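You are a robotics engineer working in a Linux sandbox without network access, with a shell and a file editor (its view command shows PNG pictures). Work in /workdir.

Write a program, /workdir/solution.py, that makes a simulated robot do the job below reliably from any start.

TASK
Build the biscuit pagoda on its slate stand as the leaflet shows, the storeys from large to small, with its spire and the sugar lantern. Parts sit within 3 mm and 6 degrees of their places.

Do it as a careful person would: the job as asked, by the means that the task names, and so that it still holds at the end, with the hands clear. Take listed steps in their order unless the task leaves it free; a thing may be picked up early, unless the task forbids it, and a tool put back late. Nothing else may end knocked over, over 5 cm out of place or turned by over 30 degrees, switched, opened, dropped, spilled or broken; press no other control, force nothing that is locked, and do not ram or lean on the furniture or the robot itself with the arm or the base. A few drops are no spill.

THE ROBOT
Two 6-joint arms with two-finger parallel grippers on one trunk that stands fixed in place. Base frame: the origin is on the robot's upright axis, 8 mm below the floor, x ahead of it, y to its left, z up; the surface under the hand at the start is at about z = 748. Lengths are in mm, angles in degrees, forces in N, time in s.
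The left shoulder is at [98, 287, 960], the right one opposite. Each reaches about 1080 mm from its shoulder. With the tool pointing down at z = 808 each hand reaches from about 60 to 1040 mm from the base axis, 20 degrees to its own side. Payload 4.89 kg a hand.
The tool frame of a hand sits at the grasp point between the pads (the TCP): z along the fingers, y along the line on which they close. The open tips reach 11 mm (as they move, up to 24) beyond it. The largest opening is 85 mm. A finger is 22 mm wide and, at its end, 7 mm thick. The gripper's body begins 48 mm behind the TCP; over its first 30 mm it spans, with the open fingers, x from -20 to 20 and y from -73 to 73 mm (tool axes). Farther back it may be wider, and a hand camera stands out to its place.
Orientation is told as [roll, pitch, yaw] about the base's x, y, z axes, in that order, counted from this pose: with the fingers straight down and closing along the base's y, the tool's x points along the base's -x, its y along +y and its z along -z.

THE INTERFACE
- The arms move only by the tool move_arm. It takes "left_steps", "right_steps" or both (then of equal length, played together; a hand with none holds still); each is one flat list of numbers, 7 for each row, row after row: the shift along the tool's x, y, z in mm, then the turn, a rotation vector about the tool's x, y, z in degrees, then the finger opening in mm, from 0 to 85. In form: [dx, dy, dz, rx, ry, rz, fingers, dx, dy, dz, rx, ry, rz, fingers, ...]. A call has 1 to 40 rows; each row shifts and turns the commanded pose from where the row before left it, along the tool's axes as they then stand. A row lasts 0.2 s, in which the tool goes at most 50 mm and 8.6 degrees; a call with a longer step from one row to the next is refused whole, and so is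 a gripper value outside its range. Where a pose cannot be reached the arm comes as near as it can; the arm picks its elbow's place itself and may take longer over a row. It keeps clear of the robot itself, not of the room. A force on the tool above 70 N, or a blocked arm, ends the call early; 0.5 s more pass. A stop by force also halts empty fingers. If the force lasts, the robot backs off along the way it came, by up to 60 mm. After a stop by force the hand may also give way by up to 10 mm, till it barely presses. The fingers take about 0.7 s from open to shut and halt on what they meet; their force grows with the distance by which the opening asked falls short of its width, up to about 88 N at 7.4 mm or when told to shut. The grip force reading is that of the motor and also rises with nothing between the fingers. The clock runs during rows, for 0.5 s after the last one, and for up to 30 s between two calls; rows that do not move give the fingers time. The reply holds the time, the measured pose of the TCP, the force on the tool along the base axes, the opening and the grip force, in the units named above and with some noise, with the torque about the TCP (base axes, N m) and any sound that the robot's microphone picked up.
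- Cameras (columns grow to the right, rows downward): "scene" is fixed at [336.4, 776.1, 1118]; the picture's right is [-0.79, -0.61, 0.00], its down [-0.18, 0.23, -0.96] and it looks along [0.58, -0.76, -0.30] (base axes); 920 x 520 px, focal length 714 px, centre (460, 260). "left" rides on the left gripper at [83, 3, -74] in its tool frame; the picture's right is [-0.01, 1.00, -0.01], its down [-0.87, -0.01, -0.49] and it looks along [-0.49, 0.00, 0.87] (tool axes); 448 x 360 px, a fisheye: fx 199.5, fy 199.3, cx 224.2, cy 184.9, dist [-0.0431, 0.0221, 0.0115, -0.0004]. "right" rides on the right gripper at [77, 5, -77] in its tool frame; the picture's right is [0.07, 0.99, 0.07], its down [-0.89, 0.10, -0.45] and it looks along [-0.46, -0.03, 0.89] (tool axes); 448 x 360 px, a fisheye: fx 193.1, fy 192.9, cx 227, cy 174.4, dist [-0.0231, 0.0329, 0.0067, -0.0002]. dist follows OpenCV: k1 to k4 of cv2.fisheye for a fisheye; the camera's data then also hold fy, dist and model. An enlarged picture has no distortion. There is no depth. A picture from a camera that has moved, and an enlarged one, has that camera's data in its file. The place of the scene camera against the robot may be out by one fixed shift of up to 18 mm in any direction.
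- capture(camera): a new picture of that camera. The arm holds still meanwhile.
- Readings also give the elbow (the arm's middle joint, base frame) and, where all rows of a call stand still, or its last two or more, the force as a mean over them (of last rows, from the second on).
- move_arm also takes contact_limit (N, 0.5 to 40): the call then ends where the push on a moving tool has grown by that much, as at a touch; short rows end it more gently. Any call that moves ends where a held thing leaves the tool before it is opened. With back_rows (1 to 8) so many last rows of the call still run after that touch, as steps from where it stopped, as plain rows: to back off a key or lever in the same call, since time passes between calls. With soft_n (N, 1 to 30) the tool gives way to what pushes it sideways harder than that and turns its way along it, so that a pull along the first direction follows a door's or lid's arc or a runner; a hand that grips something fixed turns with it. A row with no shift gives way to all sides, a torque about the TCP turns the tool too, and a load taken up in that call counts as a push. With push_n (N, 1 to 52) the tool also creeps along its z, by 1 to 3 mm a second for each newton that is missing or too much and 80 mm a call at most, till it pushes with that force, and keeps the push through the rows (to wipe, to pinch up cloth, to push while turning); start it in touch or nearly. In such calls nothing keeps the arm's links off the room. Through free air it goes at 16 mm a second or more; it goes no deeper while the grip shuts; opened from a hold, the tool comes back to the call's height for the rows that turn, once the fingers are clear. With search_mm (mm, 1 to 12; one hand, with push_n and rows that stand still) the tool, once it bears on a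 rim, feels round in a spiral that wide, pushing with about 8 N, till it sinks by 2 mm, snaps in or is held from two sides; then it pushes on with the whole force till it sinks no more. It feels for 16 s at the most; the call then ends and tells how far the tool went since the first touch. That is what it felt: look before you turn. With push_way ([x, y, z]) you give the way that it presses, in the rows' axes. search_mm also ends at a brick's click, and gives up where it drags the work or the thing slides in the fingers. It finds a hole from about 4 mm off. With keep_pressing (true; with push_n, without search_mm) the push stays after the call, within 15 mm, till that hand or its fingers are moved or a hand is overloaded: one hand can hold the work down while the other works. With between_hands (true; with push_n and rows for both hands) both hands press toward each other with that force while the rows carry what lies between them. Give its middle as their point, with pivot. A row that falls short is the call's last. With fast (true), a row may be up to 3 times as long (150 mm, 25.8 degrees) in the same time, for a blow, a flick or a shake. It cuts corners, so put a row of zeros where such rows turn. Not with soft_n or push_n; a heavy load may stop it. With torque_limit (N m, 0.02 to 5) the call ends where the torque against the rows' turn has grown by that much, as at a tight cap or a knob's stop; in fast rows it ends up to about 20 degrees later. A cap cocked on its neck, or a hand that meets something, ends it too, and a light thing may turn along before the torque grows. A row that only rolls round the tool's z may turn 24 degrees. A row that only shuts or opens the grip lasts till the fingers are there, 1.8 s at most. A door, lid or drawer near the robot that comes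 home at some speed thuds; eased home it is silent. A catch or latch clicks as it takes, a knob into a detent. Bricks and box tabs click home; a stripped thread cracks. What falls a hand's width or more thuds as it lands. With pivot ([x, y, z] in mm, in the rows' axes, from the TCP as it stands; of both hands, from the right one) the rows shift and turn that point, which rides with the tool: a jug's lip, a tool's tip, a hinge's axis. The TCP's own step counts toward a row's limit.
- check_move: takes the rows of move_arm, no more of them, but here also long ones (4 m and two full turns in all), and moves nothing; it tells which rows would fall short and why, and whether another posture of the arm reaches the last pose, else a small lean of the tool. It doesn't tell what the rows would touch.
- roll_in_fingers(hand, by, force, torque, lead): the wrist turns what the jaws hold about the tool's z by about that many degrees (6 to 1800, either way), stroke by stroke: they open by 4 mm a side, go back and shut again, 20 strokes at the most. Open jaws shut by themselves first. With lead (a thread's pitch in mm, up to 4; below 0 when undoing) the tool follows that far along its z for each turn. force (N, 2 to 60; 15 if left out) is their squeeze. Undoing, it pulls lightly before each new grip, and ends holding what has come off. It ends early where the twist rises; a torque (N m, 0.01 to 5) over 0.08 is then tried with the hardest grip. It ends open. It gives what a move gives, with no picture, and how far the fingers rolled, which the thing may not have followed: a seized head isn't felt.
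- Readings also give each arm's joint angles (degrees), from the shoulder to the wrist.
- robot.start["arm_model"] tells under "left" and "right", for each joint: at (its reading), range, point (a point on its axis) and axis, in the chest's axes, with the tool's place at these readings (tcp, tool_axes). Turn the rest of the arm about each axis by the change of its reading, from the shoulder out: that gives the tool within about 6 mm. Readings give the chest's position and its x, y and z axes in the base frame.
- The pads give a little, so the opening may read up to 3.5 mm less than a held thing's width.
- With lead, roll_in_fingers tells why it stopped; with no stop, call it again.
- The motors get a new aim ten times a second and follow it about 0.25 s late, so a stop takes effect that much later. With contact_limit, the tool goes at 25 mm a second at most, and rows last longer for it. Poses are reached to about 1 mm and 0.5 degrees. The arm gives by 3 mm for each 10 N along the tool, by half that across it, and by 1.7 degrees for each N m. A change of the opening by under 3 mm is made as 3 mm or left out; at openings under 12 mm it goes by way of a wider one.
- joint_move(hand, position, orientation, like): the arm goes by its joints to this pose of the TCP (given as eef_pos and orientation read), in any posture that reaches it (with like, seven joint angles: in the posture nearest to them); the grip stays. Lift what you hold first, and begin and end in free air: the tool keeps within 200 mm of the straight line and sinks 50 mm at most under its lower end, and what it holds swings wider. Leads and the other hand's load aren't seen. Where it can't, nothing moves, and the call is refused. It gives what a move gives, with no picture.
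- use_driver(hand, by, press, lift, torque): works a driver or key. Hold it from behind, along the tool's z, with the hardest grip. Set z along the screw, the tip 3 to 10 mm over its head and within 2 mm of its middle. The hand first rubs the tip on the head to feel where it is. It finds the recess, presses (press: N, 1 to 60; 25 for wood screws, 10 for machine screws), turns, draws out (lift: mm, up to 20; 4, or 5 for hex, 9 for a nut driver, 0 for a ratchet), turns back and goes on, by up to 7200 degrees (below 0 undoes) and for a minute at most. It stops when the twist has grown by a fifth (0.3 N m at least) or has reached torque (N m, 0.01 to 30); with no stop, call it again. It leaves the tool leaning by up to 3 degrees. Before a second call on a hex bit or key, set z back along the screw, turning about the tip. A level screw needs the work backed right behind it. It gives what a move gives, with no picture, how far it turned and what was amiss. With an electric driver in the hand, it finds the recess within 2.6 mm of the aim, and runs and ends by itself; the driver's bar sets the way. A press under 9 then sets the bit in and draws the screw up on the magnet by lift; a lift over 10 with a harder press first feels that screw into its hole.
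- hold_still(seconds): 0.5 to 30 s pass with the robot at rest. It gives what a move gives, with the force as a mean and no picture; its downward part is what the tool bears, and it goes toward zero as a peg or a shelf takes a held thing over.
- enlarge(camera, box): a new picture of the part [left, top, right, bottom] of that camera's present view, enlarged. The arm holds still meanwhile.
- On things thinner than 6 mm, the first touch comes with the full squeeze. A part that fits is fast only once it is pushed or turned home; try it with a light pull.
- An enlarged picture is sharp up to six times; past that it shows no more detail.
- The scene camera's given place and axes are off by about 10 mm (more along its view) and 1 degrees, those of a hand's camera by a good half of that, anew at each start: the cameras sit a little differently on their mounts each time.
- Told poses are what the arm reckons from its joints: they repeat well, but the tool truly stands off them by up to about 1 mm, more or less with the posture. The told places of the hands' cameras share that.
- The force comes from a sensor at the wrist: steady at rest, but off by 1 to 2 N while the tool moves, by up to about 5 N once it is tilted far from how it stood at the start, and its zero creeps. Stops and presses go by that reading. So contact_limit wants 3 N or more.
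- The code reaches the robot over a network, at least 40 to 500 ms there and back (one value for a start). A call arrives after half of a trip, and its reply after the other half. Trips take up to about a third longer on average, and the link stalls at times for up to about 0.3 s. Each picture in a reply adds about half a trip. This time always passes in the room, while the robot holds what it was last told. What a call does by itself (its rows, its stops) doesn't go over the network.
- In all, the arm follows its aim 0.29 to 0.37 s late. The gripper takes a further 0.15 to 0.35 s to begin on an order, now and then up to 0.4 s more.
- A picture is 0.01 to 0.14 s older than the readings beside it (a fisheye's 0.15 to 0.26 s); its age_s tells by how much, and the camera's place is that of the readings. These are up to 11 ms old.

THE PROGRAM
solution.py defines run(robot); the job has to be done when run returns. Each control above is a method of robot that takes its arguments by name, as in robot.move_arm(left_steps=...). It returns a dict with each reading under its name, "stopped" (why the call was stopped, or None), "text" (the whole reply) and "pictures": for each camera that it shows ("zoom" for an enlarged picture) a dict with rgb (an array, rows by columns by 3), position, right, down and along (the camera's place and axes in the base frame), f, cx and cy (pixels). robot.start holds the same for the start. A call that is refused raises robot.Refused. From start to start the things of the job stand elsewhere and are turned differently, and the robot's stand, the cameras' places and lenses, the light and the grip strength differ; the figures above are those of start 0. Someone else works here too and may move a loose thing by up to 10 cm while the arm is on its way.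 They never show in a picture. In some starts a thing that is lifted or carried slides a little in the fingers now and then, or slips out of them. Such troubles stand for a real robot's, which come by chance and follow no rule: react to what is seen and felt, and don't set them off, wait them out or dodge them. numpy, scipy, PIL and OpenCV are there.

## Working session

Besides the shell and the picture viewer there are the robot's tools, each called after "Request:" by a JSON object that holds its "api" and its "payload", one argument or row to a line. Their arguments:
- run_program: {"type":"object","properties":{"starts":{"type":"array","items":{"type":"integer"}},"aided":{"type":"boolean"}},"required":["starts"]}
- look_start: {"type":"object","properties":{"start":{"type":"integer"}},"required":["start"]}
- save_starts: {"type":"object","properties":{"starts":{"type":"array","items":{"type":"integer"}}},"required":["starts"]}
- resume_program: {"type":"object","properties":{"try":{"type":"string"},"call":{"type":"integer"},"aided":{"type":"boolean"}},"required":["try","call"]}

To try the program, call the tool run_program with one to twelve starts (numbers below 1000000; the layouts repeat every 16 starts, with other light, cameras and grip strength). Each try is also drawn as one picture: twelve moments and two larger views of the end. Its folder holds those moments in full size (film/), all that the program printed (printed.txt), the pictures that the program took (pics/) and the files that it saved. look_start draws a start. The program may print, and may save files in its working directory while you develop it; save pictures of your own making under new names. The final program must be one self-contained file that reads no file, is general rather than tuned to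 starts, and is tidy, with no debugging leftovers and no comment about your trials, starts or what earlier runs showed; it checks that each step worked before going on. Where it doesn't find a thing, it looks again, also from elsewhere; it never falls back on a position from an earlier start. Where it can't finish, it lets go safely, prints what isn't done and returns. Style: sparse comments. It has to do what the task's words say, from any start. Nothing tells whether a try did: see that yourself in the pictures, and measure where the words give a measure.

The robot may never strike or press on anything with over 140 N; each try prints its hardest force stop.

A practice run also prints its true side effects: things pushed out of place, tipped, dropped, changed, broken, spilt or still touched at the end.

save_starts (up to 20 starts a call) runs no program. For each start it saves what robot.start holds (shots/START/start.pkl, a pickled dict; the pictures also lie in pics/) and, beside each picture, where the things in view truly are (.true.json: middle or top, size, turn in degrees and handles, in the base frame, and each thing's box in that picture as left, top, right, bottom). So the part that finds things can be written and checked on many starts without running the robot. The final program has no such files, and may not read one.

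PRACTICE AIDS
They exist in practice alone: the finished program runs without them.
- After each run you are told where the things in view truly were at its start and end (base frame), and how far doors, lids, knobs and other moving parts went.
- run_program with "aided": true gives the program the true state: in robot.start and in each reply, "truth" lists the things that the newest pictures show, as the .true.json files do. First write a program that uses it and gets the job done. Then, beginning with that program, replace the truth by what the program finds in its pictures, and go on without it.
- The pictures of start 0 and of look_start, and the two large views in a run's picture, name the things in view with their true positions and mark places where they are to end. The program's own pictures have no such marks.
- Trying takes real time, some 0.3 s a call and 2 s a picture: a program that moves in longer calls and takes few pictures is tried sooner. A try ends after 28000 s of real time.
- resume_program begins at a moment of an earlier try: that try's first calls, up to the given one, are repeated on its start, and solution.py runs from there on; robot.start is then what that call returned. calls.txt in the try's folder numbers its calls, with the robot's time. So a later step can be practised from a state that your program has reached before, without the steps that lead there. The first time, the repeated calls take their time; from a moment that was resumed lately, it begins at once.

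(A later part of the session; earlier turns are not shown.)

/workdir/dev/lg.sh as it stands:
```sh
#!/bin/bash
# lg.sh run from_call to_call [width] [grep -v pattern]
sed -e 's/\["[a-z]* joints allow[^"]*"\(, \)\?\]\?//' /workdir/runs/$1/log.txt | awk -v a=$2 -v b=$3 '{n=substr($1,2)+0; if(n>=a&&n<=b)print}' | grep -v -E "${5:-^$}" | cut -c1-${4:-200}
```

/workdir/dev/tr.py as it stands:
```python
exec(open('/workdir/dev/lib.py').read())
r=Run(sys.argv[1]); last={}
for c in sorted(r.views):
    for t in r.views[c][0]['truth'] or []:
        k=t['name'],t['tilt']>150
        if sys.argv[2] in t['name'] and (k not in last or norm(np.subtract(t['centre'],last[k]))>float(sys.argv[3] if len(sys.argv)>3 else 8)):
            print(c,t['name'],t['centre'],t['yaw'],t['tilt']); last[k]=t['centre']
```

```bash
cd /workdir && cat src/b_shapes.py; cat src/d_kin.py
```

```text
# ---------------------------------------------------------------- shapes of the kit (mm, before its common scale)

SHARP, ROUNDED, ICING = range(3)


def box_distance(p, low, high):
    q = np.maximum(np.asarray(low) - p, p - np.asarray(high))
    return np.linalg.norm(np.maximum(q, 0), axis=-1) + np.minimum(q.max(-1), 0)


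def both_distance(a, b):
    return np.hypot(np.maximum(a, 0), np.maximum(b, 0)) + np.minimum(np.maximum(a, b), 0)


def rectangle(x0, x1, y0, y1):
    return [(x0, y0), (x1, y0), (x1, y1), (x0, y1)]


def square(half, x=0.0, y=0.0):
    return rectangle(x - half, x + half, y - half, y + half)


def cross_socket(a=18.5, b=3.95):
    return [(a, -b), (a, b), (b, b), (b, a), (-b, a), (-b, b), (-a, b), (-a, -b), (-b, -b), (-b, -a), (b, -a), (b, -b)]


def lattice(low, high, step):
    ticks = [np.linspace(a, b, max(2, int(round((b - a) / step)) + 1)) for a, b in zip(low, high)]
    return np.stack(np.meshgrid(*ticks, indexing='ij'), -1)


def spun(turns, step, period=360):
    return [rot(Z * yaw) @ R for R in turns for yaw in np.arange(0, period, step)]


class Figure:
    """Signed distance to a plane polygon."""

    def __init__(self, corners, cell=0.2):
        corners = np.array(corners, float)
        self.cell, self.low, self.high = cell, corners.min(0) - 12, corners.max(0) + 12
        mask = np.zeros((np.ceil((self.high - self.low) / cell).astype(int) + 1)[::-1], np.uint8)
        cv2.fillPoly(mask, [np.round((corners - self.low) / cell).astype(np.int32)], 1)
        self.table = (ndimage.distance_transform_edt(1 - mask) - ndimage.distance_transform_edt(mask)) * cell

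    def __call__(self, u, v):
        cu, cv = np.clip(u, self.low[0], self.high[0]), np.clip(v, self.low[1], self.high[1])
        near = self.table[np.rint((cv - self.low[1]) / self.cell).astype(int),
                          np.rint((cu - self.low[0]) / self.cell).astype(int)]
        return near + 0.95 * np.hypot(u - cu, v - cv)


class Shape:
    colour = None
    rounding = 0.0
    clarity = 1.0

    def __init__(self, low, high):
        self.low, self.high = np.array(low, float), np.array(high, float)
        self.middle = (self.low + self.high) / 2
        self.radius = norm(self.high - self.middle)
        self.rows = []

    def distance(self, p):
        return box_distance(p, self.low, self.high)

    def coloured(self, p):
        return np.ones(len(p), bool)

    def add_edge(self, a, b, n1, n2, kind=SHARP, step=2.5):
        a, b = np.array(a, float), np.array(b, float)
        length = norm(b - a)
        if length > 2:
            count = max(1, int(round((length - 1) / step)))
            for t in (0.5 + (np.arange(count) + 0.5) * (length - 1) / count) / length:
                self.rows.append([*(a + t * (b - a)), *unit(b - a), *n1, *n2, kind])

    def add_rim(self, corners, z, face=Z, hole=False, step=2.5):
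        for a, b in zip(corners, corners[1:] + corners[:1]):
            side = unit([b[1] - a[1], a[0] - b[0], 0]) * (-1 if hole else 1)
            self.add_edge((*a, z), (*b, z), face, side, step=step)

    def add_uprights(self, half, z0, z1):
        for sx, sy in itertools.product((-1, 1), repeat=2):
            self.add_edge((sx * half, sy * half, z0), (sx * half, sy * half, z1), sx * X, sy * Y)

    def finish(self, step):
        self.edges = np.array(self.rows)
        p = lattice(self.low, self.high, step).reshape(-1, 3)
        p = p[np.abs(self.distance(p)) < step / 2]
        for _ in range(3):
            n = unit(np.stack([self.distance(p + 0.7 * e) - self.distance(p - 0.7 * e) for e in (X, Y, Z)], 1))
            p = p - n * self.distance(p)[:, None]
        self.skin, self.normals = p, n

    def features(self, eye):
        """Points, directions and kinds of the edges that face an eye."""
        P, D, N1, N2 = (self.edges[:, i:i + 3] for i in (0, 3, 6, 9))
        kind = self.edges[:, 12]
        sight = unit(eye - P)
        a, b = (N1 * sight).sum(1), (N2 * sight).sum(1)
        outline = (a > 0) != (b > 0)
        keep = np.select([kind == SHARP, kind == ROUNDED], [outline | (np.minimum(a, b) > 0.12), outline], a > 0.3)
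        keep &= np.abs((D * sight).sum(1)) < 0.95
        out = unit(np.cross(D, sight))
        out *= np.sign((out * (N1 + N2)).sum(1))[:, None]
        inset = (N1 + N2) / (1.001 + (N1 * N2).sum(1))[:, None]
        P = P + (self.rounding * outline)[:, None] * (out - inset)
        return P[keep], D[keep], kind[keep]


class Stand(Shape):
    """Origin in the mouth of the plinth's socket, x along the slate."""
    lantern_hole = np.array([100.0, -35.0, -8.0])

    def __init__(self):
        super().__init__((-80, -70, -24), (130, 70, 0))
        self.add_rim(cross_socket(), 0, hole=True)
        self.add_rim(square(34), 0, step=4)
        self.add_rim(square(4.4, *self.lantern_hole[:2]), -8, hole=True, step=2)
        first = len(self.rows)
        self.add_rim(rectangle(-80, 130, -70, 70), -8, step=6)
        for row in self.rows[first:]:
            row[12] = ROUNDED
        self.rounding = 0.4
        self.finish(8)

    def distance(self, p):
        return np.minimum(box_distance(p, self.low, (130, 70, -8)), box_distance(p, (-34, -34, -9), (34, 34, 0)))


class Wall(Shape):
    """Origin in the middle, faces along y; the slot opens upward (1) or downward (-1)."""
    colour = 'amber'
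    rounding = 0.6
    shoulder, tab = 21.0, 5.0
    period, lying, pinch, spacing = 180, 90 * X, 5.0, 35

    def __init__(self, half, panes, slot):
        super().__init__((-half, -3.5, -26), (half, 3.5, 26))
        self.half, self.slot = half, slot
        right = [(16.8, -26), (18, -24.8), (18, -21), (half - 0.7, -21), (half, -20.3), (half, 20.3), (half - 0.7, 21),
                 (18, 21), (18, 24.8), (16.8, 26), (5, 26), (3.85, 24.8), (3.85, -0.4)]
        corners = [(x * slot, z * slot) for x, z in right + [(-x, z) for x, z in right[::-1]]]
        self.figure = Figure(corners)
        sides = [unit([b[1] - a[1], 0, a[0] - b[0]]) for a, b in zip(corners, corners[1:] + corners[:1])]
        for i, (a, b) in enumerate(zip(corners, corners[1:] + corners[:1])):
            for s in (-1, 1):
                self.add_edge((a[0], 3.5 * s, a[1]), (b[0], 3.5 * s, b[1]), s * Y, sides[i], ROUNDED)
            if cross(sides[i - 1], sides[i])[1] < 0:
                self.add_edge((a[0], -3, a[1]), (a[0], 3, a[1]), sides[i - 1], sides[i], ROUNDED, 1.5)
        for s, hand in itertools.product((-1, 1), repeat=2):
            bars = hand * np.linspace(11, half - 4, panes + 1)
            lines = [((a, z), (b, z)) for z in (-17, -8, 8, 17) for a, b in zip(bars, bars[1:])]
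            lines += [((x, -8), (x, 8)) for x in bars]
            lines += [((x, 8 * up), (x, 17 * up)) for x in bars[[0, -1]] for up in (-1, 1)]
            for a, b in lines:
                self.add_edge((a[0], 3.7 * s, a[1]), (b[0], 3.7 * s, b[1]), s * Y, s * Y, ICING, 4.2)
        self.finish(3.5)

    def distance(self, p):
        return both_distance(self.figure(p[..., 0], p[..., 2]), np.abs(p[..., 1]) - 3.5)

    def postures(self):
        yield spun([np.eye(3)], 6, 180)
        yield spun([rot(X * 90)], 8)
        yield spun([rot(X * lean) @ rot(Y * edge) for lean in (25, 45, 62, 77) for edge in (0, 90, 180, 270)], 12)
        yield spun([rot(Y * edge) for edge in (-12, 12, 90, 168, 180, 192, 270)], 10, 180)


class Roof(Shape):
    """Origin in the mouth of the socket on its underside."""
    colour = 'green'
    height, block, eave = 26.0, 24.9, 4.0
    period, lying, pinch, spacing = 90, 0 * X, 11.0, 60

    def __init__(self, half, top):
        super().__init__((-half, -half, 0), (half, half, self.height))
        self.half = half
        self.add_rim(square(4.4) if top else cross_socket(), self.height, hole=True, step=1.5 if top else 2.5)
        self.add_rim(cross_socket(), 0, face=-Z, hole=True)
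        self.add_rim(square(self.block), self.height, step=3)
        self.add_uprights(self.block, 17, self.height)
        ticks = np.linspace(-half, half, 25)
        for quarter in range(4):
            R = rot(Z * 90 * quarter)
            for a, b in zip(ticks, ticks[1:]):
                A, B = (R @ (half, t, self.upturn(t / half)) for t in (a, b))
                self.add_edge(A, B, R @ X, -Z, ROUNDED, 9)
                self.add_edge(A + Z * self.eave, B + Z * self.eave, R @ X, Z, ROUNDED, 9)
        self.finish(6)

    @staticmethod
    def upturn(t):
        return 0.1 + 6.2 * np.abs(t) ** 3

    def distance(self, p):
        ax, ay = np.abs(p[..., 0]), np.abs(p[..., 1])
        far = np.maximum(np.maximum(ax, ay), 1)
        out = np.clip((far - self.block) / (self.half - self.block), 0, 1)
        under = self.upturn(np.minimum(ax, ay) / far) * out ** 2
        over = under + self.eave + (16 - self.eave) * (1 - out) ** 1.7
        skirt = both_distance(both_distance(ax - self.half, ay - self.half),
                              0.92 * np.maximum(under - p[..., 2], p[..., 2] - over))
        return np.minimum(skirt, box_distance(p, (-self.block, -self.block, 0), (self.block, self.block, self.height)))

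    def postures(self):
        yield spun([np.eye(3)], 4, 90)
        yield spun([rot(heading(way) * lean) for lean in (8, 16, 26) for way in (0, 30, 60)], 6)


class Ornament(Shape):
    """A turned piece; origin at the foot of its peg. Stations are the heights and radii at which to grip it."""
    colour = 'amber'
    peg = 12.0
    period, pinch, spacing = 4, 8.0, 22

    def __init__(self, profile, stations, band, lying, clarity=1.0):
        profile = np.array(profile, float)
        wide, self.length = profile.max(0)
        super().__init__((-wide, -wide, 0), (wide, wide, self.length))
        self.stations, self.band, self.lying, self.clarity = stations, band, lying, clarity
        self.figure = Figure(np.vstack([profile, profile[::-1] * (-1, 1)]))
        along = unit(np.diff(profile, axis=0))
        normal = np.stack([along[:, 1], -along[:, 0]], 1)
        for i in range(1, len(profile) - 1):
            r, z = profile[i]
            bend = along[i - 1, 0] * along[i, 1] - along[i - 1, 1] * along[i, 0]
            if bend > 0:
                for phi in np.linspace(0, 360, int(r * (2.6 if r > 8 else 1.5)), endpoint=False) + 23 * i:
                    h = heading(phi)
                    n1, n2 = (n[0] * h + n[1] * Z for n in normal[i - 1:i + 1])
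                    self.rows.append([*(r * h + z * Z), *heading(phi + 90), *n1, *n2, ROUNDED])
        flanks = []
        for a, b, d, n in zip(profile, profile[1:], along, normal):
            count = int(norm(b - a) / 1.5)
            if n[0] > 0.3:
                flanks += [[*(a + (k + 0.5) / count * (b - a)), *d, *n] for k in range(count)]
        self.flanks = np.array(flanks)
        self.finish(2.5)

    def distance(self, p):
        return self.figure(np.hypot(p[..., 0], p[..., 1]), p[..., 2])

    def coloured(self, p):
        return (p[:, 2] > self.band[0]) & (p[:, 2] < self.band[1])

    def postures(self):
        yield [np.eye(3)] + spun([rot(self.lying)], 8)
        yield [R for lean in (14, 28, 40, 52, 64, 76, 108) for R in spun([rot(X * lean)], 11 / np.sin(np.radians(lean)))]

    def features(self, eye):
        found = [super().features(eye)]
        r, z, dr, dz, nr, nz = self.flanks.T
        c = (r - nz * (eye[2] - z) / nr) / max(np.hypot(eye[0], eye[1]), 1e-6)
        ok = np.abs(c) < 0.97
        for s in (-1, 1):
            phi = np.arctan2(eye[1], eye[0]) + s * np.arccos(c[ok])
            h = np.stack([np.cos(phi), np.sin(phi)], 1)
            found.append((np.c_[h * r[ok, None], z[ok]], np.c_[h * dr[ok, None], dz[ok]], np.full(len(h), ROUNDED)))
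        return tuple(np.concatenate(column) for column in zip(*found))


def spire_shape():
    profile = [(0, 0), (2.8, 0), (3.9, 1.2), (3.9, 12), (10, 12), (10, 24), (3.3, 31)]
    for i in range(7):
        z, r = 33.0 + 4.88 * i, 7.45 - 0.3 * i
        profile += [(2.9, z - 0.3), (r, z), (r, z + 1.4), (2.9, z + 1.9)]
    return Ornament(profile + [(2.9, 65.5), (4.3, 71.3), (1.1, 79), (0, 79)],
                    stations=[(21.0, 10.0), (43.5, 6.9)], band=(-1, 80), lying=96 * Y, clarity=0.8)


def lantern_shape():
    return Ornament([(0, 0), (2.8, 0), (3.9, 1.2), (3.9, 12), (12.5, 12), (13, 12.5), (13, 15.3), (12.3, 16), (6, 16),
                     (6, 34), (11.5, 34), (12, 34.5), (12, 36.4), (11.4, 37), (9.5, 37), (9.5, 52), (15, 52),
                     (15, 54.8), (4.8, 61.2), (3, 67), (0, 67)],
                    stations=[(53.4, 15.0), (14.0, 13.0), (35.5, 12.0)], band=(37.5, 51.5), lying=87 * Y)


class Bumps(Shape):
    """Low obstacles, given as a mask over a plan that starts at the origin."""

    def __init__(self, mask, cell, height):
        super().__init__((0, 0, -20), (*(np.array(mask.shape) - 1) * cell, height))
        self.cell, self.table = cell, (ndimage.distance_transform_edt(~mask) - ndimage.distance_transform_edt(mask)) * cell

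    def distance(self, p):
        i, j = (np.clip(np.rint(p[..., k] / self.cell), 0, self.table.shape[k] - 1).astype(int) for k in (0, 1))
        return both_distance(self.table[i, j], p[..., 2] - self.high[2])


class Body:
    def __init__(self, name, shape, T=None, scale=1.0):
        self.name, self.shape, self.T, self.scale = name, shape, T, scale
        self.last = None

    def lose(self):
        self.last, self.T = self.T, None

    def at(self, T):
        return Body(self.name, self.shape, T, self.scale)

    def world(self, p):
        return apply(self.T, np.asarray(p, float) * self.scale)

    def local(self, p):
        return (np.asarray(p) - self.T[:3, 3]) @ self.T[:3, :3] / self.scale

    @property
    def middle(self):
        return self.world(self.shape.middle)

    @property
    def radius(self):
        return self.shape.radius * self.scale

    def distance(self, p):
        return self.shape.distance(self.local(p)) * self.scale

    def hides(self, points, eye):
        p = self.local(points)
        ray = self.local(eye) - p
        d = unit(ray)
        d = np.where(np.abs(d) < 1e-9, 1e-9, d)
        a, b = (self.shape.low - p) / d, (self.shape.high - p) / d
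        enter = np.maximum(np.minimum(a, b).max(1), 1.0)
        leave = np.minimum(np.maximum(a, b).min(1), np.linalg.norm(ray, axis=1))
        hit = leave > enter
        if hit.any():
            t = enter[hit, None] + (leave - enter)[hit, None] * np.linspace(0.02, 0.99, 36) ** 1.4
            hit[hit] = (self.shape.distance(p[hit, None] + t[..., None] * d[hit, None]) < -0.3).any(1)
        return hit


# ---------------------------------------------------------------- the arms

def tip_reach(opening):
    return 11 + 0.925 * (np.sqrt(57.15 ** 2 - (opening / 2 - 4.9) ** 2) - 43.0)


def chain(a, b, radius, count):
    balls = np.full((count, 4), float(radius))
    balls[:, :3] = a + np.arange(count)[:, None] / (count - 1) * np.subtract(b, a)
    return balls


def carry(way, balls):
    """Balls given in the tool frame, at each of these poses."""
    way = np.array(way)
    moved = np.tile(balls, (len(way), 1, 1))
    moved[..., :3] = balls[:, :3] @ way[:, :3, :3].transpose(0, 2, 1) + way[:, None, :3, 3]
    return moved


@functools.lru_cache(256)
def hand_balls(opening, case=(86, 0, -86)):
    """The gripper and its camera's case as balls (x, y, z, radius) in the tool frame."""
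    h, tip = opening / 2, tip_reach(opening)
    pads = [chain((x, h + 3.5, tip - 3.5), (x, h + 3.5, tip - 35), 3.5, 7) for x in (-7.5, -2.5, 2.5, 7.5)]
    pads += [chain((x, h, tip), (x, h + 7, tip), 0.0, 2) for x in (-11, 11)]
    finger = [chain((x, h + 8, tip - 11), (x, h + 9, tip - 35), 5.5, 4) for x in (-3, 3)]
    knuckle = (52 + 0.26 * h, -53 - 0.5 * h)
    for x in (-1, 1):
        finger += [chain((6 * x, h + 11, tip - 45), (6 * x, h + 23, tip - 51), 9, 2),
                   chain((11 * x, h + 9, tip - 48), (11 * x, 14, -72), 8, 5),
                   chain((5 * x, h + 23, tip - 56), (5 * x, *knuckle), 10, 4),
                   chain((5 * x, *knuckle), (5 * x, 36, -86), 11, 3)]
    mirror = np.array([1, -1, 1, 1])
    pads, finger = np.vstack(pads), np.vstack(finger)
    return np.vstack([pads, pads * mirror, finger, finger * mirror,
                      chain((0, -22, -69), (0, 22, -69), 22, 3), chain((0, 0, -95), (0, 0, -170), 41, 4),
                      [[*case, 28]], chain(np.add(case, (-20, 0, -14)), (38, 0, -122), 10, 4), [[-50, 0, -108, 26]]])


class Kinematics:
    """Closed-form kinematics of one arm in the posture family that it starts in."""

    def __init__(self, model, chest):
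        keep = [0, 1, 3, 4, 5, 6]
        self.at = np.array(model['at'])[keep]
        self.roll_limit = min(model['range'][6][1], 180) - 4
        point = apply(chest, np.array(model['point'])[keep])
        axis = unit(np.array(model['axis'])[keep] @ chest[:3, :3].T)
        tcp = apply(chest, model['tcp'])
        tool = chest[:3, :3] @ np.array(model['tool_axes']).T
        self.base = np.array([point[0][0], point[0][1], point[1][2]])
        side = axis[1]
        flat = point - np.outer(point @ side, side)
        self.upper, self.fore = norm(flat[2] - flat[1]), norm(flat[3] - flat[2])
        self.hand = (tcp - point[4]) @ tool[:, 2]
        wrist = tcp - self.hand * tool[:, 2]
        self.link = abs((wrist - point[4]) @ axis[4])
        self.offset = (wrist - self.base) @ side
        self.fore_offset = (point[3] - self.base) @ side
        self.roll_sign = np.sign(axis[5] @ tool[:, 2])
        self.roll_zero = 0.0
        self.roll_zero = self.at[5] - self.roll(pose(tcp, tool))

    def frame(self, p, z):
        wrist = p - self.hand * z
        d = wrist - self.base
        out = heading(bearing(d) - np.degrees(np.arcsin(np.clip(self.offset / max(np.hypot(d[0], d[1]), 1), -1, 1))))
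        side = np.array([-out[1], out[0], 0.0])
        return wrist, out, side, unit(cross(z, side))

    def roll(self, T):
        link = self.frame(T[:3, 3], T[:3, 2])[3]
        return wrap(self.roll_zero + self.roll_sign * angle_about(T[:3, 2], -link, T[:3, 0]))

    def with_roll(self, p, z, roll):
        link = self.frame(p, z)[3]
        x = rot(z * self.roll_sign * (roll - self.roll_zero)) @ -link
        return pose(p, np.column_stack([x, cross(z, x), z]))

    def spare(self, T, askew=0.94):
        """Reach left over at this pose in mm; negative where it is out of reach or near a singularity."""
        wrist, out, side, link = self.frame(T[:3, 3], T[:3, 2])
        d = wrist - self.link * link - self.base
        if abs(T[:3, 2] @ side) > askew or d @ out < 200 or abs(self.roll(T)) > self.roll_limit:
            return -100.0
        return self.upper + self.fore - float(np.hypot(d @ out, d[2]))

    def balls(self, T):
        wrist, out, side, link = self.frame(T[:3, 3], T[:3, 2])
        knee = wrist - self.link * link
        r, z = (knee - self.base) @ out, knee[2] - self.base[2]
        span = min(np.hypot(r, z), self.upper + self.fore - 0.01)
        rise = np.arctan2(z, r) + np.arccos(np.clip((self.upper ** 2 + span ** 2 - self.fore ** 2) / (2 * self.upper * span), -1, 1))
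        elbow = self.base + self.upper * (np.cos(rise) * out + np.sin(rise) * Z)
        end = knee + side * (self.fore_offset - self.offset)
        away = side * np.sign(self.offset)
        return np.vstack([chain(wrist + 50 * T[:3, 2], wrist - 25 * T[:3, 2], 45, 3),
                          chain(wrist - 40 * link, knee - 20 * link, 45, 3),
                          chain(knee - 40 * away, end - 20 * away, 45, 4),
                          chain(end, elbow + side * self.fore_offset, 47, 10),
                          chain(elbow, elbow + away * 150, 66, 4),
                          chain(elbow + away * 138, self.base + away * 138, 60, 8)])

    def between(self, A, B, shares):
        """Poses along the straight line from A to B, rolling the last joint the way that its range allows."""
        za, zb = A[:3, 2], B[:3, 2]
        ra, rb = self.roll(A), self.roll(B)
        bend = unit(cross(za, zb)) * angle(za, zb)
        return [self.with_roll(A[:3, 3] + t * (B[:3, 3] - A[:3, 3]), rot(bend * t) @ za, ra + t * (rb - ra)) for t in shares]

    def path(self, A, B, step=30.0, swing=7.0, ease=True):
        count = max(1, int(np.ceil(norm(B[:3, 3] - A[:3, 3]) / step)))
        while True:
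            pace = np.r_[0.15, 0.5, np.ones(count - 1), 0.5, 0.15] if ease else np.ones(count)
            way = self.between(A, B, np.cumsum(pace) / pace.sum())
            worst = max(gap(a, b)[1] for a, b in zip([A] + way, way))
            if worst <= swing or count > 300:
                return way
            count = max(count + 1, int(count * worst / swing))
```

```bash
cd /workdir && dev/mv.sh 024_start39 860 915 220; ls runs/024_start39 | head; cat dev/mv.sh
```

```text
861 mv l 3 [771.6,112.2,989.8] [0.3,-0.2,14.9] F [-0.8,0.5,-1.1] w 59.2 59.6 0.1 
862 mv l 11 6 [771.4,111.9,1039.5] [0.3,-0.2,14.9] F [0.6,0.0,-1.4] w 59.2 59.6 0.0 
864 mv l 18 [575.4,387.2,1091.4] [-0.2,-48.0,-54.6] F [0.5,0.0,-1.6] w 59.2 59.6 0.0 
865 mv r 21 [686.0,46.3,1053.8] [-0.5,-51.0,37.4] F [-1.8,1.2,0.0] w 59.2 59.6 0.0 
868 mv r 14 [785.6,6.8,1054.0] [0.2,-51.1,96.6] F [-3.3,1.0,0.1] w 59.2 59.6 0.0 
871 R122 track small roof [867,870,871] q 0.90 [771.33 112.62 952.14] [-0.02 -0.14 14.68] moved 0.28 0.19
871 = measure small roof True [867,870,871] q 0.90 0.91 0.86 rel [-0.11 -0.37 -0.1 ] [-0.12 -0.01 0.22] hold [-121.1 1.62 344.55] [-133.7 -14.94 104.35]
871 > seize left sugar lantern Grip([-3.72 0. 64.47] [180. 15. 180.] w28.4 c0.06) [0. 0. 0.] [0. 0. -144.]
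872 mv l 3 [575.3,387.5,1091.4] [-0.4,-48.2,-54.4] F [0.5,0.3,-1.7] w 85.0 85.3 0.1 
873 mv r 20 [499.5,-595.6,1061.0] [0.0,0.0,0.0] F [0.4,0.3,0.2] w 59.2 59.6 0.1 
874 mv l 19 [676.4,-221.4,927.3] [0.3,-30.1,-46.2] F [0.2,0.8,-1.5] w 85.0 85.3 0.0 
876 R124 track sugar lantern [876] q 0.91 [710.72 -253.81 760.94] [-0.35 0.38 104.69] moved 0.85 0.36
877 mv l 3 [676.5,-221.3,927.6] [0.0,-29.8,-46.1] F [0.9,0.6,-2.3] w 38.4 38.9 0.1 
878 mv l 5 [696.4,-242.5,873.0] [0.2,-15.7,-39.3] F [0.7,0.3,-1.1] w 38.4 38.9 0.1 
880 R125 track sugar lantern [876,880] q 0.92 [710.79 -253.76 760.76] [-0.33 0.34 104.69] moved 0.20 0.04
881 mv l 6 5 [701.9,-246.8,852.3] [0.0,-15.3,-39.3] F [0.3,0.0,-0.4] w 38.4 38.9 0.0 
882 mv l 15 5 [707.8,-251.7,824.5] [0.0,-15.3,-39.3] F [0.2,0.1,-0.9] w 38.4 38.9 0.1 
883 mv l 3 [707.8,-251.7,824.4] [0.0,-15.3,-39.3] F [0.5,0.5,-1.0] w 38.4 38.9 0.2 
884 mv l 3 [707.2,-250.5,825.3] [0.0,-15.3,-39.3] F [0.5,0.2,-0.8] w 38.4 39.3 0.1 
885 mv l 3 [707.2,-250.5,825.2] [0.0,-15.3,-39.3] F [0.6,0.0,-0.8] w 38.4 39.3 0.3 
886 mv l 3 [707.9,-251.9,825.1] [0.0,-15.3,-39.3] F [0.5,-0.2,-1.3] w 38.4 38.9 0.0 
887 mv l 3 [707.3,-251.0,824.8] [0.0,-15.3,-39.3] F [0.2,-0.1,-1.8] w 38.4 38.9 0.2 
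888 mv l 3 [707.3,-251.0,824.8] [0.0,-15.3,-39.3] F [0.2,0.2,-1.7] w 26.7 27.9 3.7 
889 mv l 3 [707.3,-251.0,824.8] [0.0,-15.3,-39.3] F [0.4,-0.2,-1.7] w 36.4 36.8 0.1 
890 mv l 3 [707.3,-251.0,824.9] [0.0,-15.3,-39.3] F [0.4,0.0,-1.5] w 26.5 36.3 0.7 STOP3 the held thing left the tool
892 mv l 3 [707.3,-251.0,824.9] [0.0,-15.3,-39.3] F [0.5,-0.1,-1.5] w 38.4 38.9 0.0 
893 mv l 12 [697.1,-242.6,873.5] [0.0,-15.3,-39.3] F [0.2,0.2,-1.6] w 38.4 38.9 0.2 
893 !! SETBACK in seize the fingers did not get hold of the sugar lantern
893 !! SETBACK in pick the fingers did not get hold of the sugar lantern
894 > seize left sugar lantern Grip([-3.72 0. 64.47] [180. 15. 180.] w28.4 c0.06) [0. 0. 0.] [0. 0. -148.]
895 mv l 3 [697.2,-242.5,873.6] [0.0,-15.3,-39.3] F [0.3,0.0,-1.8] w 85.0 85.3 0.0 
896 mv l 6 [677.4,-221.9,929.4] [-0.1,-30.1,-46.0] F [0.6,0.1,-1.0] w 85.0 85.3 0.0 
898 R126 track sugar lantern [898] q 0.00 [711.06 -253.03 760.28] [-0.36 0.37 104.69] moved 0.92 0.04
898 R127 track sugar lantern [898] q 0.00 [712.14 -253.78 759.88] [-3.13 1.01 104.68] moved 1.61 2.88
898 !! SETBACK in seize the sugar lantern is no longer where it was
898 !! SETBACK in pick the sugar lantern is no longer where it was
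900 mv l 19 [573.8,386.5,1091.5] [0.3,-48.3,-55.4] F [0.8,0.0,-2.0] w 85.0 85.3 0.1 
901 mv r 13 [649.5,-271.2,900.3] [0.0,-32.9,14.3] F [-0.4,0.8,0.2] w 59.2 59.6 0.1 
904 mv r 15 [676.3,-199.5,900.0] [0.3,-32.9,-60.6] F [2.5,1.9,0.5] w 59.2 59.6 0.1 
907 mv r 21 [574.9,-254.2,1080.7] [0.3,-47.5,54.6] F [-2.1,0.8,-0.5] w 59.2 59.6 0.1 
908 mv r 3 [574.9,-254.1,1080.7] [-0.4,-47.7,55.1] F [-2.7,1.3,-0.1] w 85.0 85.3 0.0 
909 mv r 14 [862.7,-62.1,983.5] [0.0,-6.8,0.2] F [-0.4,1.1,-0.4] w 85.0 85.3 0.1 
912 mv r 9 [694.5,-232.0,984.8] [0.0,-6.8,-0.1] F [0.8,0.7,0.0] w 85.0 85.3 0.2 
915 mv r 9 [863.7,-391.9,984.4] [0.0,-7.2,0.0] F [-0.2,1.2,-0.1] w 85.0 85.3 0.2 
calls.txt
film
film.png
log.txt
pics
printed.txt
rec.pkl
solution.py
states.pkl
#!/bin/bash
# mv.sh run a b : compact moves, seizes and setbacks
/workdir/dev/lg.sh $1 $2 $3 400 | grep -E " mv |> seize|= measure|track|SETBACK in (seize|place|pick)|pushed_back -?[0-9]" | sed -E 's/^\[([0-9]+) [0-9]+\] +/\1 /; s/stopped in row ([0-9]+) \([a-z]* hand\): (.{28}).*/STOP\1 \2/; s/, /,/g; s/ +/ /g; s/\[ /[/g' | cut -c1-${4:-150}
```

```bash
cd /workdir; python dev/tr.py 024_start39 lantern 2; dev/lg.sh 024_start39 887 893 300; sed -n 885,895p runs/024_start39/calls.txt | cut -c1-250
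```

```text
10 sugar lantern [710.0, -253.0, 792.0] 81.0 0
898 sugar lantern [667.0, -243.0, 762.0] 58.0 87
982 sugar lantern [670.0, -240.0, 762.0] 63.0 87
1026 sugar lantern [670.0, -240.0, 782.0] 64.0 87
1031 sugar lantern [781.0, 214.0, 818.0] -97.0 2
1035 sugar lantern [780.0, 213.0, 811.0] -97.0 0
1057 sugar lantern [779.0, 214.0, 805.0] -97.0 1
1067 sugar lantern [779.0, 214.0, 796.0] -97.0 0
[887 1579]  mv l 3  [707.3, -251.0, 824.8] [0.0, -15.3, -39.3] F [0.2, -0.1, -1.8] w 38.4 38.9 0.2  
[888 1580]  mv l 3  [707.3, -251.0, 824.8] [0.0, -15.3, -39.3] F [0.2, 0.2, -1.7] w 26.7 27.9 3.7  
[889 1582]  mv l 3  [707.3, -251.0, 824.8] [0.0, -15.3, -39.3] F [0.4, -0.2, -1.7] w 36.4 36.8 0.1  
[890 1585]  mv l 3  [707.3, -251.0, 824.9] [0.0, -15.3, -39.3] F [0.4, 0.0, -1.5] w 26.5 36.3 0.7 stopped in row 3 (left hand): the held thing left the tool; the commanded pose is now the measured one ['stopped in row 3 (left hand): the held thing left the tool; the commanded pose is now the measure
[892 1588]  mv l 3  [707.3, -251.0, 824.9] [0.0, -15.3, -39.3] F [0.5, -0.1, -1.5] w 38.4 38.9 0.0  
[893 1591]  mv l 12  [697.1, -242.6, 873.5] [0.0, -15.3, -39.3] F [0.2, 0.2, -1.6] w 38.4 38.9 0.2  
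[893 1591] !! SETBACK in seize the fingers did not get hold of the sugar lantern
[893 1591] !! SETBACK in pick the fingers did not get hold of the sugar lantern
[893 1591] !! SETBACK in fetch the fingers did not get hold of the sugar lantern
885 1575.7 s move_arm
886 1577.2 s move_arm
887 1578.6 s move_arm
888 1580.4 s move_arm
889 1582.3 s move_arm
890 1584.8 s move_arm
891 1586.4 s hold_still
892 1588.0 s move_arm
893 1591.3 s move_arm
894 1592.9 s hold_still
895 1596.3 s move_arm
```

```bash
cd /workdir && dev/mv.sh 024_start39 955 1060 200 | grep -v "w 85.0 85" | cut -c1-170 | head -90
```

```text
961 > seize left sugar lantern Grip([13.89 0. 54.29] [180. -75. 180.] w28.4 c0.30) [0. 0. 0.] [0. 0. -176.96]
965 R128 track sugar lantern [965] q 0.92 [693.72 -260.37 760.23] [-43.62 85.63 104.73] moved 0.91 0.43
966 mv l 3 [646.2,-204.5,900.5] [0.0,-30.4,-62.4] F [1.0,1.2,-1.3] w 38.4 38.9 0.1 
967 mv l 8 [639.0,-227.0,826.1] [0.2,-11.8,-31.8] F [1.0,-0.3,-1.4] w 38.4 38.9 0.0 
969 R129 track sugar lantern [965,969] q 0.93 [693.76 -260.21 760.33] [-44.28 85.68 104.17] moved 0.20 0.11
970 mv l 6 5 [643.4,-229.1,804.4] [0.2,-11.8,-31.3] F [0.8,-0.1,-1.7] w 38.4 38.9 0.1 
971 mv l 14 5 [648.6,-232.0,777.0] [-0.3,-12.0,-31.2] F [0.0,0.0,-1.1] w 38.4 38.9 0.0 
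972 mv l 3 [648.5,-232.0,777.0] [-0.3,-12.0,-31.2] F [0.0,0.0,-1.1] w 38.4 38.9 0.1 
973 mv l 3 [647.5,-232.7,777.2] [-0.3,-12.0,-31.2] F [-0.1,0.2,-0.9] w 38.4 38.9 0.1 
974 mv l 3 [648.1,-232.3,777.2] [-0.3,-12.0,-31.2] F [-0.4,-0.1,-1.3] w 38.4 38.9 0.0 
975 mv l 3 [647.9,-232.2,776.9] [-0.3,-12.0,-31.6] F [0.2,0.3,-1.3] w 26.7 28.8 2.8 STOP3 the held thing left the tool
977 mv l 7 15 [648.0,-232.2,797.0] [-0.3,-12.0,-31.6] F [0.4,-0.3,-1.6] w 26.7 26.9 0.0 
977 !! SETBACK in pick the sugar lantern is not in the fingers
979 mv l 21 [575.2,387.1,1091.6] [0.4,-48.0,-55.6] F [1.7,-0.1,-2.5] w 26.7 26.9 0.0 
988 > seize left sugar lantern Grip([13.89 0. 54.29] [180. -75. 180.] w28.4 c0.30) [0. 0. 0.] [0. 0. -176.49]
993 R130 track sugar lantern [993] q 0.90 [698.13 -254.61 760.24] [-48.65 85.35 103.87] moved 0.65 0.39
994 mv l 3 [635.9,-208.5,900.9] [-0.1,-29.9,-47.3] F [0.7,0.6,-1.7] w 38.4 38.9 0.0 
995 mv l 7 [641.4,-225.6,826.0] [-0.1,-12.1,-27.6] F [0.2,-0.4,-1.1] w 38.4 39.3 0.1 
997 R131 track sugar lantern [993,997] q 0.92 [698.07 -254.56 760.11] [-48.91 85.36 103.68] moved 0.15 0.07
998 mv l 6 5 [645.7,-227.4,804.4] [-0.2,-11.8,-27.1] F [0.4,0.7,-1.1] w 38.4 39.3 0.1 
999 mv l 15 5 [650.7,-230.6,776.0] [-0.1,-12.1,-27.1] F [0.3,-0.1,-1.4] w 38.4 38.9 0.0 
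1000 mv l 3 [651.2,-229.6,777.1] [-0.1,-12.1,-27.1] F [0.3,0.0,-1.5] w 38.4 39.3 0.1 
1001 mv l 3 [649.8,-230.5,777.2] [-0.1,-12.1,-27.1] F [0.7,0.0,-1.8] w 38.4 39.3 0.1 
1002 mv l 3 [650.7,-229.9,777.2] [-0.1,-12.1,-27.1] F [0.4,0.2,-2.0] w 38.4 39.3 0.1 
1003 mv l 3 [650.6,-229.9,777.3] [-0.1,-12.1,-27.1] F [0.4,0.5,-1.6] w 26.7 27.9 4.0 
1004 mv l 3 [650.6,-229.9,777.3] [-0.1,-12.1,-27.1] F [0.5,0.5,-1.9] w 36.4 36.8 0.1 
1005 mv l 3 [650.6,-229.9,777.4] [-0.1,-12.1,-27.2] F [0.2,0.6,-1.4] w 26.6 28.3 4.0 STOP3 the held thing left the tool
1007 mv l 7 15 [650.5,-229.8,780.4] [-0.1,-12.1,-27.2] F [0.2,-0.4,-1.7] w 26.6 27.9 5.2 STOP2 the held thing left the tool
1008 mv l 3 [650.5,-229.8,780.4] [-0.1,-12.1,-27.2] F [0.4,-0.3,-1.8] w 38.4 38.4 0.1 
1009 mv l 10 6 [640.9,-225.1,829.6] [-0.1,-12.1,-27.2] F [0.5,-0.1,-1.5] w 38.4 38.4 0.1 
1009 !! SETBACK in pick the sugar lantern does not come free
1010 > seize right sugar lantern Grip([-14.41 0. 59.33] [180. 45. 180.] w28.4 c0.71) [0. 0. 0.] [0. 0. 3.56]
1011 mv l 20 [575.6,387.4,1090.5] [0.1,-48.1,-55.1] F [1.7,0.4,-2.2] w 38.4 38.4 0.1 
1014 R132 track sugar lantern [1014] q 0.86 [698.15 -253.97 760.21] [-48.52 85.22 104.5 ] moved 2.85 0.45
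1015 mv r 3 [616.0,-258.3,893.9] [-0.2,-29.9,16.5] F [0.0,1.1,0.8] w 38.4 38.0 0.1 
1016 mv r 24 [615.1,-211.5,816.0] [-0.1,41.7,153.2] F [2.0,2.1,0.9] w 38.4 38.0 0.0 
1018 R133 track sugar lantern [1014,1018] q 0.87 [698.29 -254.12 760.03] [-48.62 85.24 104.23] moved 0.28 0.17
1019 mv r 6 5 [629.0,-218.2,799.7] [-0.2,41.7,153.1] F [2.1,2.5,1.3] w 38.4 38.0 0.0 
1020 mv r 15 5 [646.2,-227.0,778.2] [-0.2,41.7,152.6] F [1.6,2.5,0.9] w 38.4 38.0 0.1 
1021 mv r 3 [646.2,-226.9,778.2] [-0.2,41.7,152.6] F [1.6,2.6,0.6] w 38.4 38.0 0.1 
1022 mv r 3 [645.2,-226.8,778.3] [-0.2,41.7,152.6] F [1.8,2.4,1.4] w 38.4 38.0 0.0 
1023 mv r 3 [644.8,-227.9,777.9] [-0.3,42.2,152.5] F [1.9,2.3,1.4] w 26.4 27.9 8.1 
1024 mv r 7 15 [644.6,-227.8,797.7] [-0.3,42.2,152.5] F [2.2,2.2,0.1] w 26.4 27.9 8.6 
1026 R134 track slate stand [1026] q 0.80 [771.08 114.23 783.38] [-0.11 -0.15 104.73] moved 1.05 0.07
1027 mv r 37 [767.4,218.3,847.2] [-0.1,-44.4,-15.8] F [1.4,2.2,0.7] w 26.4 27.9 8.5 
1029 mv l 10 [784.2,382.7,907.6] [-49.0,-31.2,-23.1] F [1.8,1.0,-0.6] w 38.4 38.4 0.1 
1032 R135 track sugar lantern [1031,1032] q 0.81 [781.08 212.86 785.77] [-1.43 0.24 -15.65] moved 1.38 1.13
1032 = measure sugar lantern True [1031,1032] q 0.81 0.91 rel [1.3 -0.04 21.6 ] [-1.55 0.38 -0.01] hold [32.71 -1.35 52.97] [178.87 -44.71 179.69]
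1033 mv r 3 4 [765.6,217.5,840.9] [1.9,-44.8,-17.2] F [1.9,2.1,0.3] w 26.4 27.9 8.7 
1036 mv l 12 [821.4,362.6,921.1] [0.0,-51.1,-106.0] F [0.3,0.2,-0.5] w 38.4 38.4 0.0 
1039 mv l 20 [537.7,411.5,969.1] [-48.9,-31.1,21.8] F [1.1,1.2,-2.6] w 38.4 38.4 0.1 
1042 R137 track sugar lantern [1035,1038,1041,1042] q 0.82 [779.96 213.48 779.36] [0.02 -0.1 -15.64] moved 0.28 0.02
1042 = measure sugar lantern True [1035,1038,1041,1042] q 0.81 0.88 rel [0.26 0.16 15.31] [-0.09 -0.01 0. ] hold [32.68 -1.4 52.86] [178.89 -44.74 179.69]
1043 mv r 1 4 [765.5,217.6,840.8] [2.6,-44.8,-17.7] F [2.0,2.5,0.6] w 26.4 27.9 8.5 
1045 mv r 2 4 [765.5,217.6,839.3] [2.6,-44.8,-17.7] F [1.7,2.6,0.8] w 26.4 27.9 8.2 
1047 mv r 3 [765.5,217.5,839.3] [2.6,-44.8,-17.7] F [1.6,2.7,0.8] w 26.4 27.9 8.7 
1048 mv r 3 [764.6,217.8,839.1] [2.6,-44.8,-17.7] F [1.7,2.8,0.4] w 26.4 27.9 7.9 
1049 mv r 3 [765.0,216.6,839.2] [2.6,-44.8,-17.7] F [1.7,2.1,0.6] w 26.4 27.9 8.6 
1050 mv r 3 [765.0,216.6,839.3] [2.6,-44.8,-17.7] F [1.8,2.0,0.7] w 26.4 27.9 8.2 
1051 mv r 3 [765.3,217.7,839.1] [2.6,-44.8,-17.7] F [1.5,2.1,0.4] w 26.4 27.9 8.3 
1052 mv r 3 [765.3,217.6,839.1] [2.6,-44.8,-17.7] F [1.5,2.0,0.3] w 26.4 27.9 8.6 
1053 mv r 3 [765.1,216.6,839.3] [2.6,-44.8,-17.7] F [1.3,2.1,0.1] w 26.4 27.9 8.1 
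1054 mv r 3 [765.0,216.7,839.2] [2.6,-44.8,-17.7] F [1.1,2.0,0.0] w 26.4 27.9 8.0 
1055 mv r 9 4 [765.4,217.4,834.6] [2.6,-44.8,-17.7] F [2.0,2.4,0.9] w 26.4 27.9 8.0 
1058 R139 track sugar lantern [1057,1058] q 0.83 [780.78 213.64 772.96] [0.47 -0.24 -15.65] moved 1.16 0.16
1058 < pushed_back -0.64 cpu 0.2
1059 mv r 16 4 [765.4,217.1,825.9] [2.6,-44.8,-17.7] F [1.6,2.1,2.2] w 26.4 27.9 8.3 
```

```bash
cd /workdir && ls runs/024_start39/pics | wc -l; ls runs/024_start39/pics | sed -n '1,6p'; cat dev/wrap.py; cat dev/show.py; grep -n "^\[891\|^\[976\|^\[1006" runs/024_start39/log.txt | cut -c1-250
```

```text
558
000_left.json
000_left.png
000_right.json
000_right.png
000_scene.json
000_scene.png
# ---- dev wrapper
import pickle as _pk, time as _time, traceback as _tb
import warnings; warnings.filterwarnings('ignore','Gimbal')
np.set_printoptions(precision=2,suppress=True,linewidth=200)
class Spy:
    def __init__(s,r,n=0): s.r=r; s.n=n; s.start=r.start; s.Refused=r.Refused; s.clock=0; s.idx=0; s.truth=r.start.get('truth')
    def __getattr__(s,name):
        if name.startswith('__'): raise AttributeError(name)
        f=getattr(s.r,name)
        def g(**kw):
            s.n+=1
            if s.n>1750: raise KeyError('dev call limit')
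            try: rep=f(**kw)
            except s.r.Refused as e:
                log('REFUSED',name,e); raise
            s.clock=rep.get('clock',s.clock)
            if rep.get('truth'): s.truth=rep['truth']
            for p in rep.get('pictures',{}).values(): p['call']=s.n; p['truth']=rep.get('truth'); p['idx']=s.idx; s.idx+=1
            if name=='move_arm':
                h='left' if 'left_steps' in kw else 'right'
                extra=[l for l in rep['text'].split('\n') if not l.startswith(('clock','left_','right_','chest','left joints','right joints'))]
                log(' mv',h[0],len(kw[h+'_steps'])//7,kw.get('contact_limit',''),rep[h+'_eef_pos'],rep[h+'_orientation'],'F',rep[h+'_ft_force'],'w',round(kw[h+'_steps'][-1],1),rep[h+'_width'],rep[h+'_finger_force'],rep['stopped'] or '',extra or '')
            return rep
        return g
SPY=[None]; REC=[]; VIEWS={}; DEPTH=[0]; LOG=[]
def log(*a): LOG.append('[%d %.0f] '%(SPY[0].n,SPY[0].clock)+' '.join(str(x) for x in a))
def brief(T): return 'None' if T is None else '%s %s'%(T[:3,3].round(2),Rotation.from_matrix(T[:3,:3]).as_euler('xyz',degrees=True).round(2))
def _bs(bs): return [(b.name,b.T.copy(),b.scale) for b in bs]
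_vi=View.__init__
def _vinit(s,*a,**k):
    _vi(s,*a,**k); VIEWS[s.lens.get('call')]=(s.lens,s.T,s.balls.astype(np.float32),None)
View.__init__=_vinit
def _wrap_track(f):
    def g(views,body,doubt,others=(),*a,**k):
        before=_bs([body]); DEPTH[0]+=1
        try: q=f(views,body,doubt,others,*a,**k)
        finally: DEPTH[0]-=1
        if not DEPTH[0]:
            REC.append(dict(kind='track',views=[v.lens['call'] for v in views],before=before,after=_bs([body]),others=_bs(others),doubt=doubt))
            log('R%d track'%(len(REC)-1),body.name,REC[-1]['views'],'q %.2f'%q,brief(body.T),'moved %.2f %.2f'%gap(before[0][1],body.T))
        return q
    return g
def _wrap_refine(f):
    def g(views,loose,others=(),*a,**k):
        before=_bs(loose); f(views,loose,others,*a,**k)
        if not DEPTH[0] and len(views)>1:
            REC.append(dict(kind='refine',views=[v.lens['call'] for v in views],before=before,after=_bs(loose),others=_bs(others),loose=list(loose.values()),shifts=[v.shift for v in views],kw=k))
            log('R%d refine'%(len(REC)-1),REC[-1]['views'],'; '.join('%s %.2f %.2f'%(b.name,*gap(x[1],b.T)) for b,x in zip(loose,before)),'shifts',*[v.shift for v in views])
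    return g
track=_wrap_track(track); refine=_wrap_refine(refine)
def _trace(cls,name,quiet=False):
    f=getattr(cls,name)
    def show(x):
        if isinstance(x,Body): return x.name
        if isinstance(x,Arm): return x.side
        if isinstance(x,np.ndarray) and x.shape==(4,4): return brief(x)
        if isinstance(x,View): return 'v%s'%x.lens.get('call')
        if isinstance(x,(list,tuple)): return '('+', '.join(show(y) for y in x[:8])+')'
        if isinstance(x,float): return '%.2f'%x
        return str(x)[:80].replace('\n','')
    def g(s,*a,**k):
        log('>',name,*[show(x) for x in a]); t=_time.process_time(); DEPTH[0]+=quiet
        try: r=f(s,*a,**k)
        except Setback as e:
            log('!! SETBACK in',name,e); raise
        finally: DEPTH[0]-=quiet
        log('<',name,show(r),'cpu %.1f'%(_time.process_time()-t)); return r
    setattr(cls,name,g)
_sm=solve_mount
def solve_mount(*a):
    r=_sm(*a); log('mount',brief(r[0]),'stand',brief(r[1]),'s %.4f err %.2f'%r[2:]); return r
def dump():
    _pk.dump(dict(rec=REC,views=VIEWS),open('rec.pkl','wb')); open('log.txt','w').write('\n'.join(LOG)+'\n')
exec(open('/workdir/dev/lib.py').read())
r=Run(sys.argv[1]); rows=[]
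raw='raw' in sys.argv
for n in map(int,[a for a in sys.argv[2:] if a!='raw']):
    R=r.rec[n]; B=[mkbody(*b) for b in R['after']]; O=[mkbody(*b) for b in R['others'] if b[0] not in [x.name for x in B]]
    V=[r.view(c) for c in R['views']]
    for v,s in zip(V,R.get('shifts',[])): v.shift=s
    if raw: rows+=[cv2.resize(v.rgb[:,:,::-1],(448,448)) for v in V]
    rows+=[cv2.resize(draw(v,B,O,label='R%d v%d'%(n,v.lens['call'])),(448,448)) for v in V]
    print(n,[(b.name,['%.2f/%d'%(t.match(1.0).hits().mean(),len(t)) for t in traces(V,b,B+O)],'%.2f'%agreement(V,b,B+O)) for b in B])
while len(rows)%3: rows.append(np.zeros((448,448,3),np.uint8))
cv2.imwrite('/tmp/a.png',np.vstack([np.hstack(rows[i:i+3]) for i in range(0,len(rows),3)]))
1245:[976 1751] < seize None cpu 0.4
1292:[1006 1822] < seize None cpu 0.4
```

```bash
cd /workdir && dev/mv.sh 024_start20 958 1003 200 | cut -c1-170; python dev/tr.py 024_start20 lantern 2
```

```text
960 R133 track small roof [956,959,960] q 0.91 [875. 65.5 942.84] [-0.18 -0.33 8.03] moved 0.73 0.24
960 = measure small roof True [956,959,960] q 0.90 0.86 0.89 rel [0.29 -0.29 -0.08] [-0.14 -0.21 -0.17] hold [-192.91 56.58 408.38] [-135.67 -19.36 109.3 ]
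960 > seize left sugar lantern Grip([-7.16 0. 64.36] [180. 30. 180.] w29.2 c0.12) [0. 0. 0.] [0. 0. -140.]
961 mv l 3 [580.5,387.3,1073.2] [-0.3,-47.9,-54.7] F [0.7,-0.8,0.2] w 85.0 85.2 0.0 
962 mv r 20 [500.4,-597.1,1043.4] [0.3,-0.3,-0.1] F [0.2,0.1,0.7] w 60.5 60.0 0.0 
963 mv l 21 [668.2,-270.6,911.7] [0.0,-30.0,-48.9] F [0.1,-0.7,0.8] w 85.0 85.2 0.0 
965 R135 track sugar lantern [965] q 0.80 [695.87 -304.16 746.12] [-0.33 0.36 98.75] moved 0.75 0.32
966 mv l 3 [668.5,-270.2,911.9] [0.0,-30.1,-48.9] F [0.2,-0.7,0.7] w 39.2 39.6 0.1 
967 mv l 5 [670.6,-283.1,854.0] [0.0,-30.7,-41.3] F [0.7,-0.5,0.6] w 39.2 39.6 0.0 
969 R136 track sugar lantern [965,969] q 0.84 [695.89 -304.19 745.88] [-0.39 0.39 98.75] moved 0.23 0.06
970 mv l 6 5 [679.8,-289.4,833.8] [0.0,-30.6,-41.3] F [0.3,-0.9,1.3] w 39.2 39.6 0.0 
971 mv l 14 5 [690.2,-298.7,809.8] [0.0,-30.6,-41.3] F [0.2,-0.5,1.0] w 39.2 39.6 0.0 
972 mv l 3 [690.1,-298.7,810.0] [0.0,-30.6,-41.3] F [0.2,-0.6,1.2] w 39.2 39.6 0.0 
973 mv l 3 [690.1,-298.7,810.1] [0.0,-30.6,-40.8] F [0.1,-0.5,1.3] w 27.5 29.2 4.3 
974 mv l 3 [690.1,-298.7,810.1] [0.0,-30.6,-40.8] F [-0.2,-0.5,0.9] w 37.2 37.2 0.1 
975 mv l 3 [690.1,-298.6,810.2] [0.0,-30.7,-40.8] F [0.1,-0.4,0.8] w 27.4 34.4 1.5 STOP3 the held thing left the tool
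977 mv l 3 [690.1,-298.6,810.3] [0.0,-30.7,-40.8] F [0.1,-0.5,0.8] w 39.2 39.2 0.1 
978 mv l 12 [671.6,-282.2,852.9] [0.0,-30.7,-41.3] F [0.5,-0.7,0.3] w 39.2 39.2 0.1 
978 !! SETBACK in seize the fingers did not get hold of the sugar lantern
978 !! SETBACK in pick the fingers did not get hold of the sugar lantern
979 > seize left sugar lantern Grip([-7.16 0. 64.36] [180. 30. 180.] w29.2 c0.12) [0. 0. 0.] [0. 0. -140.]
980 mv l 3 [670.5,-281.5,852.9] [0.0,-30.7,-41.3] F [0.1,-1.0,0.4] w 85.0 84.8 0.0 
981 mv l 5 [660.6,-278.8,912.5] [0.0,-29.7,-33.6] F [0.3,-0.5,0.5] w 85.0 84.8 0.1 
983 R137 track sugar lantern [983] q 0.79 [696.11 -304.34 745.8 ] [-0.44 0.36 98.75] moved 0.28 0.06
984 mv l 3 [660.6,-278.9,912.3] [0.0,-29.7,-33.6] F [0.4,-0.3,0.6] w 39.2 38.8 0.1 
985 mv l 5 [671.4,-282.8,853.4] [0.0,-30.5,-41.4] F [0.2,-0.9,0.8] w 39.2 38.8 0.1 
987 R138 track sugar lantern [983,987] q 0.85 [696.09 -304.43 745.68] [-0.44 0.34 98.75] moved 0.16 0.01
988 mv l 6 5 [679.6,-289.8,833.0] [0.5,-30.7,-41.6] F [0.4,-0.3,0.5] w 39.2 38.8 0.2 
989 mv l 14 5 [689.6,-298.6,811.0] [0.2,-30.8,-41.1] F [0.3,-0.8,1.2] w 39.2 38.8 0.1 
990 mv l 3 [690.6,-299.4,810.1] [0.2,-30.8,-41.1] F [0.2,-0.7,1.2] w 39.2 38.8 0.0 
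991 mv l 3 [690.6,-299.4,810.2] [0.2,-30.8,-41.2] F [0.2,-0.8,1.4] w 27.5 29.2 15.5 STOP3 the held thing left the tool
993 mv l 3 [690.6,-299.3,810.2] [0.2,-30.8,-41.2] F [0.2,-0.8,1.4] w 37.2 37.6 0.0 
994 mv l 3 [690.6,-299.3,810.3] [0.2,-30.8,-41.2] F [0.0,-1.0,1.4] w 27.3 29.2 8.5 STOP3 the held thing left the tool
996 mv l 3 [690.5,-299.3,810.4] [0.2,-30.8,-41.2] F [0.3,-0.8,1.3] w 39.2 39.6 0.0 
997 mv l 12 [671.9,-282.9,852.9] [0.2,-30.8,-41.2] F [0.3,-0.8,0.6] w 39.2 39.6 0.0 
997 !! SETBACK in seize the fingers did not get hold of the sugar lantern
997 !! SETBACK in pick the fingers did not get hold of the sugar lantern
998 > seize left sugar lantern Grip([10.13 0. 62.09] [180. -45. 180.] w29.2 c0.18) [0. 0. 0.] [0. 0. -24.]
999 mv l 3 [671.9,-282.9,852.9] [0.2,-30.4,-41.2] F [0.1,-0.3,0.4] w 85.0 85.2 0.0 
1000 mv l 5 [667.9,-269.7,911.6] [0.0,-30.1,-48.7] F [0.2,-0.6,0.3] w 85.0 85.2 0.0 
1002 R139 track sugar lantern [1002] q 0.80 [696.18 -304.53 745.57] [-0.23 0.56 98.75] moved 0.17 0.30
1003 mv l 3 [667.8,-269.8,911.5] [0.0,-30.1,-48.8] F [0.1,-0.7,0.4] w 39.2 39.6 0.0 
10 sugar lantern [695.0, -304.0, 779.0] -131.0 0
1022 sugar lantern [696.0, -305.0, 799.0] -132.0 1
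1027 sugar lantern [892.0, 168.0, 810.0] -120.0 1
1031 sugar lantern [893.0, 167.0, 798.0] -120.0 0
1050 sugar lantern [894.0, 167.0, 791.0] -120.0 0
1060 sugar lantern [894.0, 167.0, 782.0] -120.0 0
```

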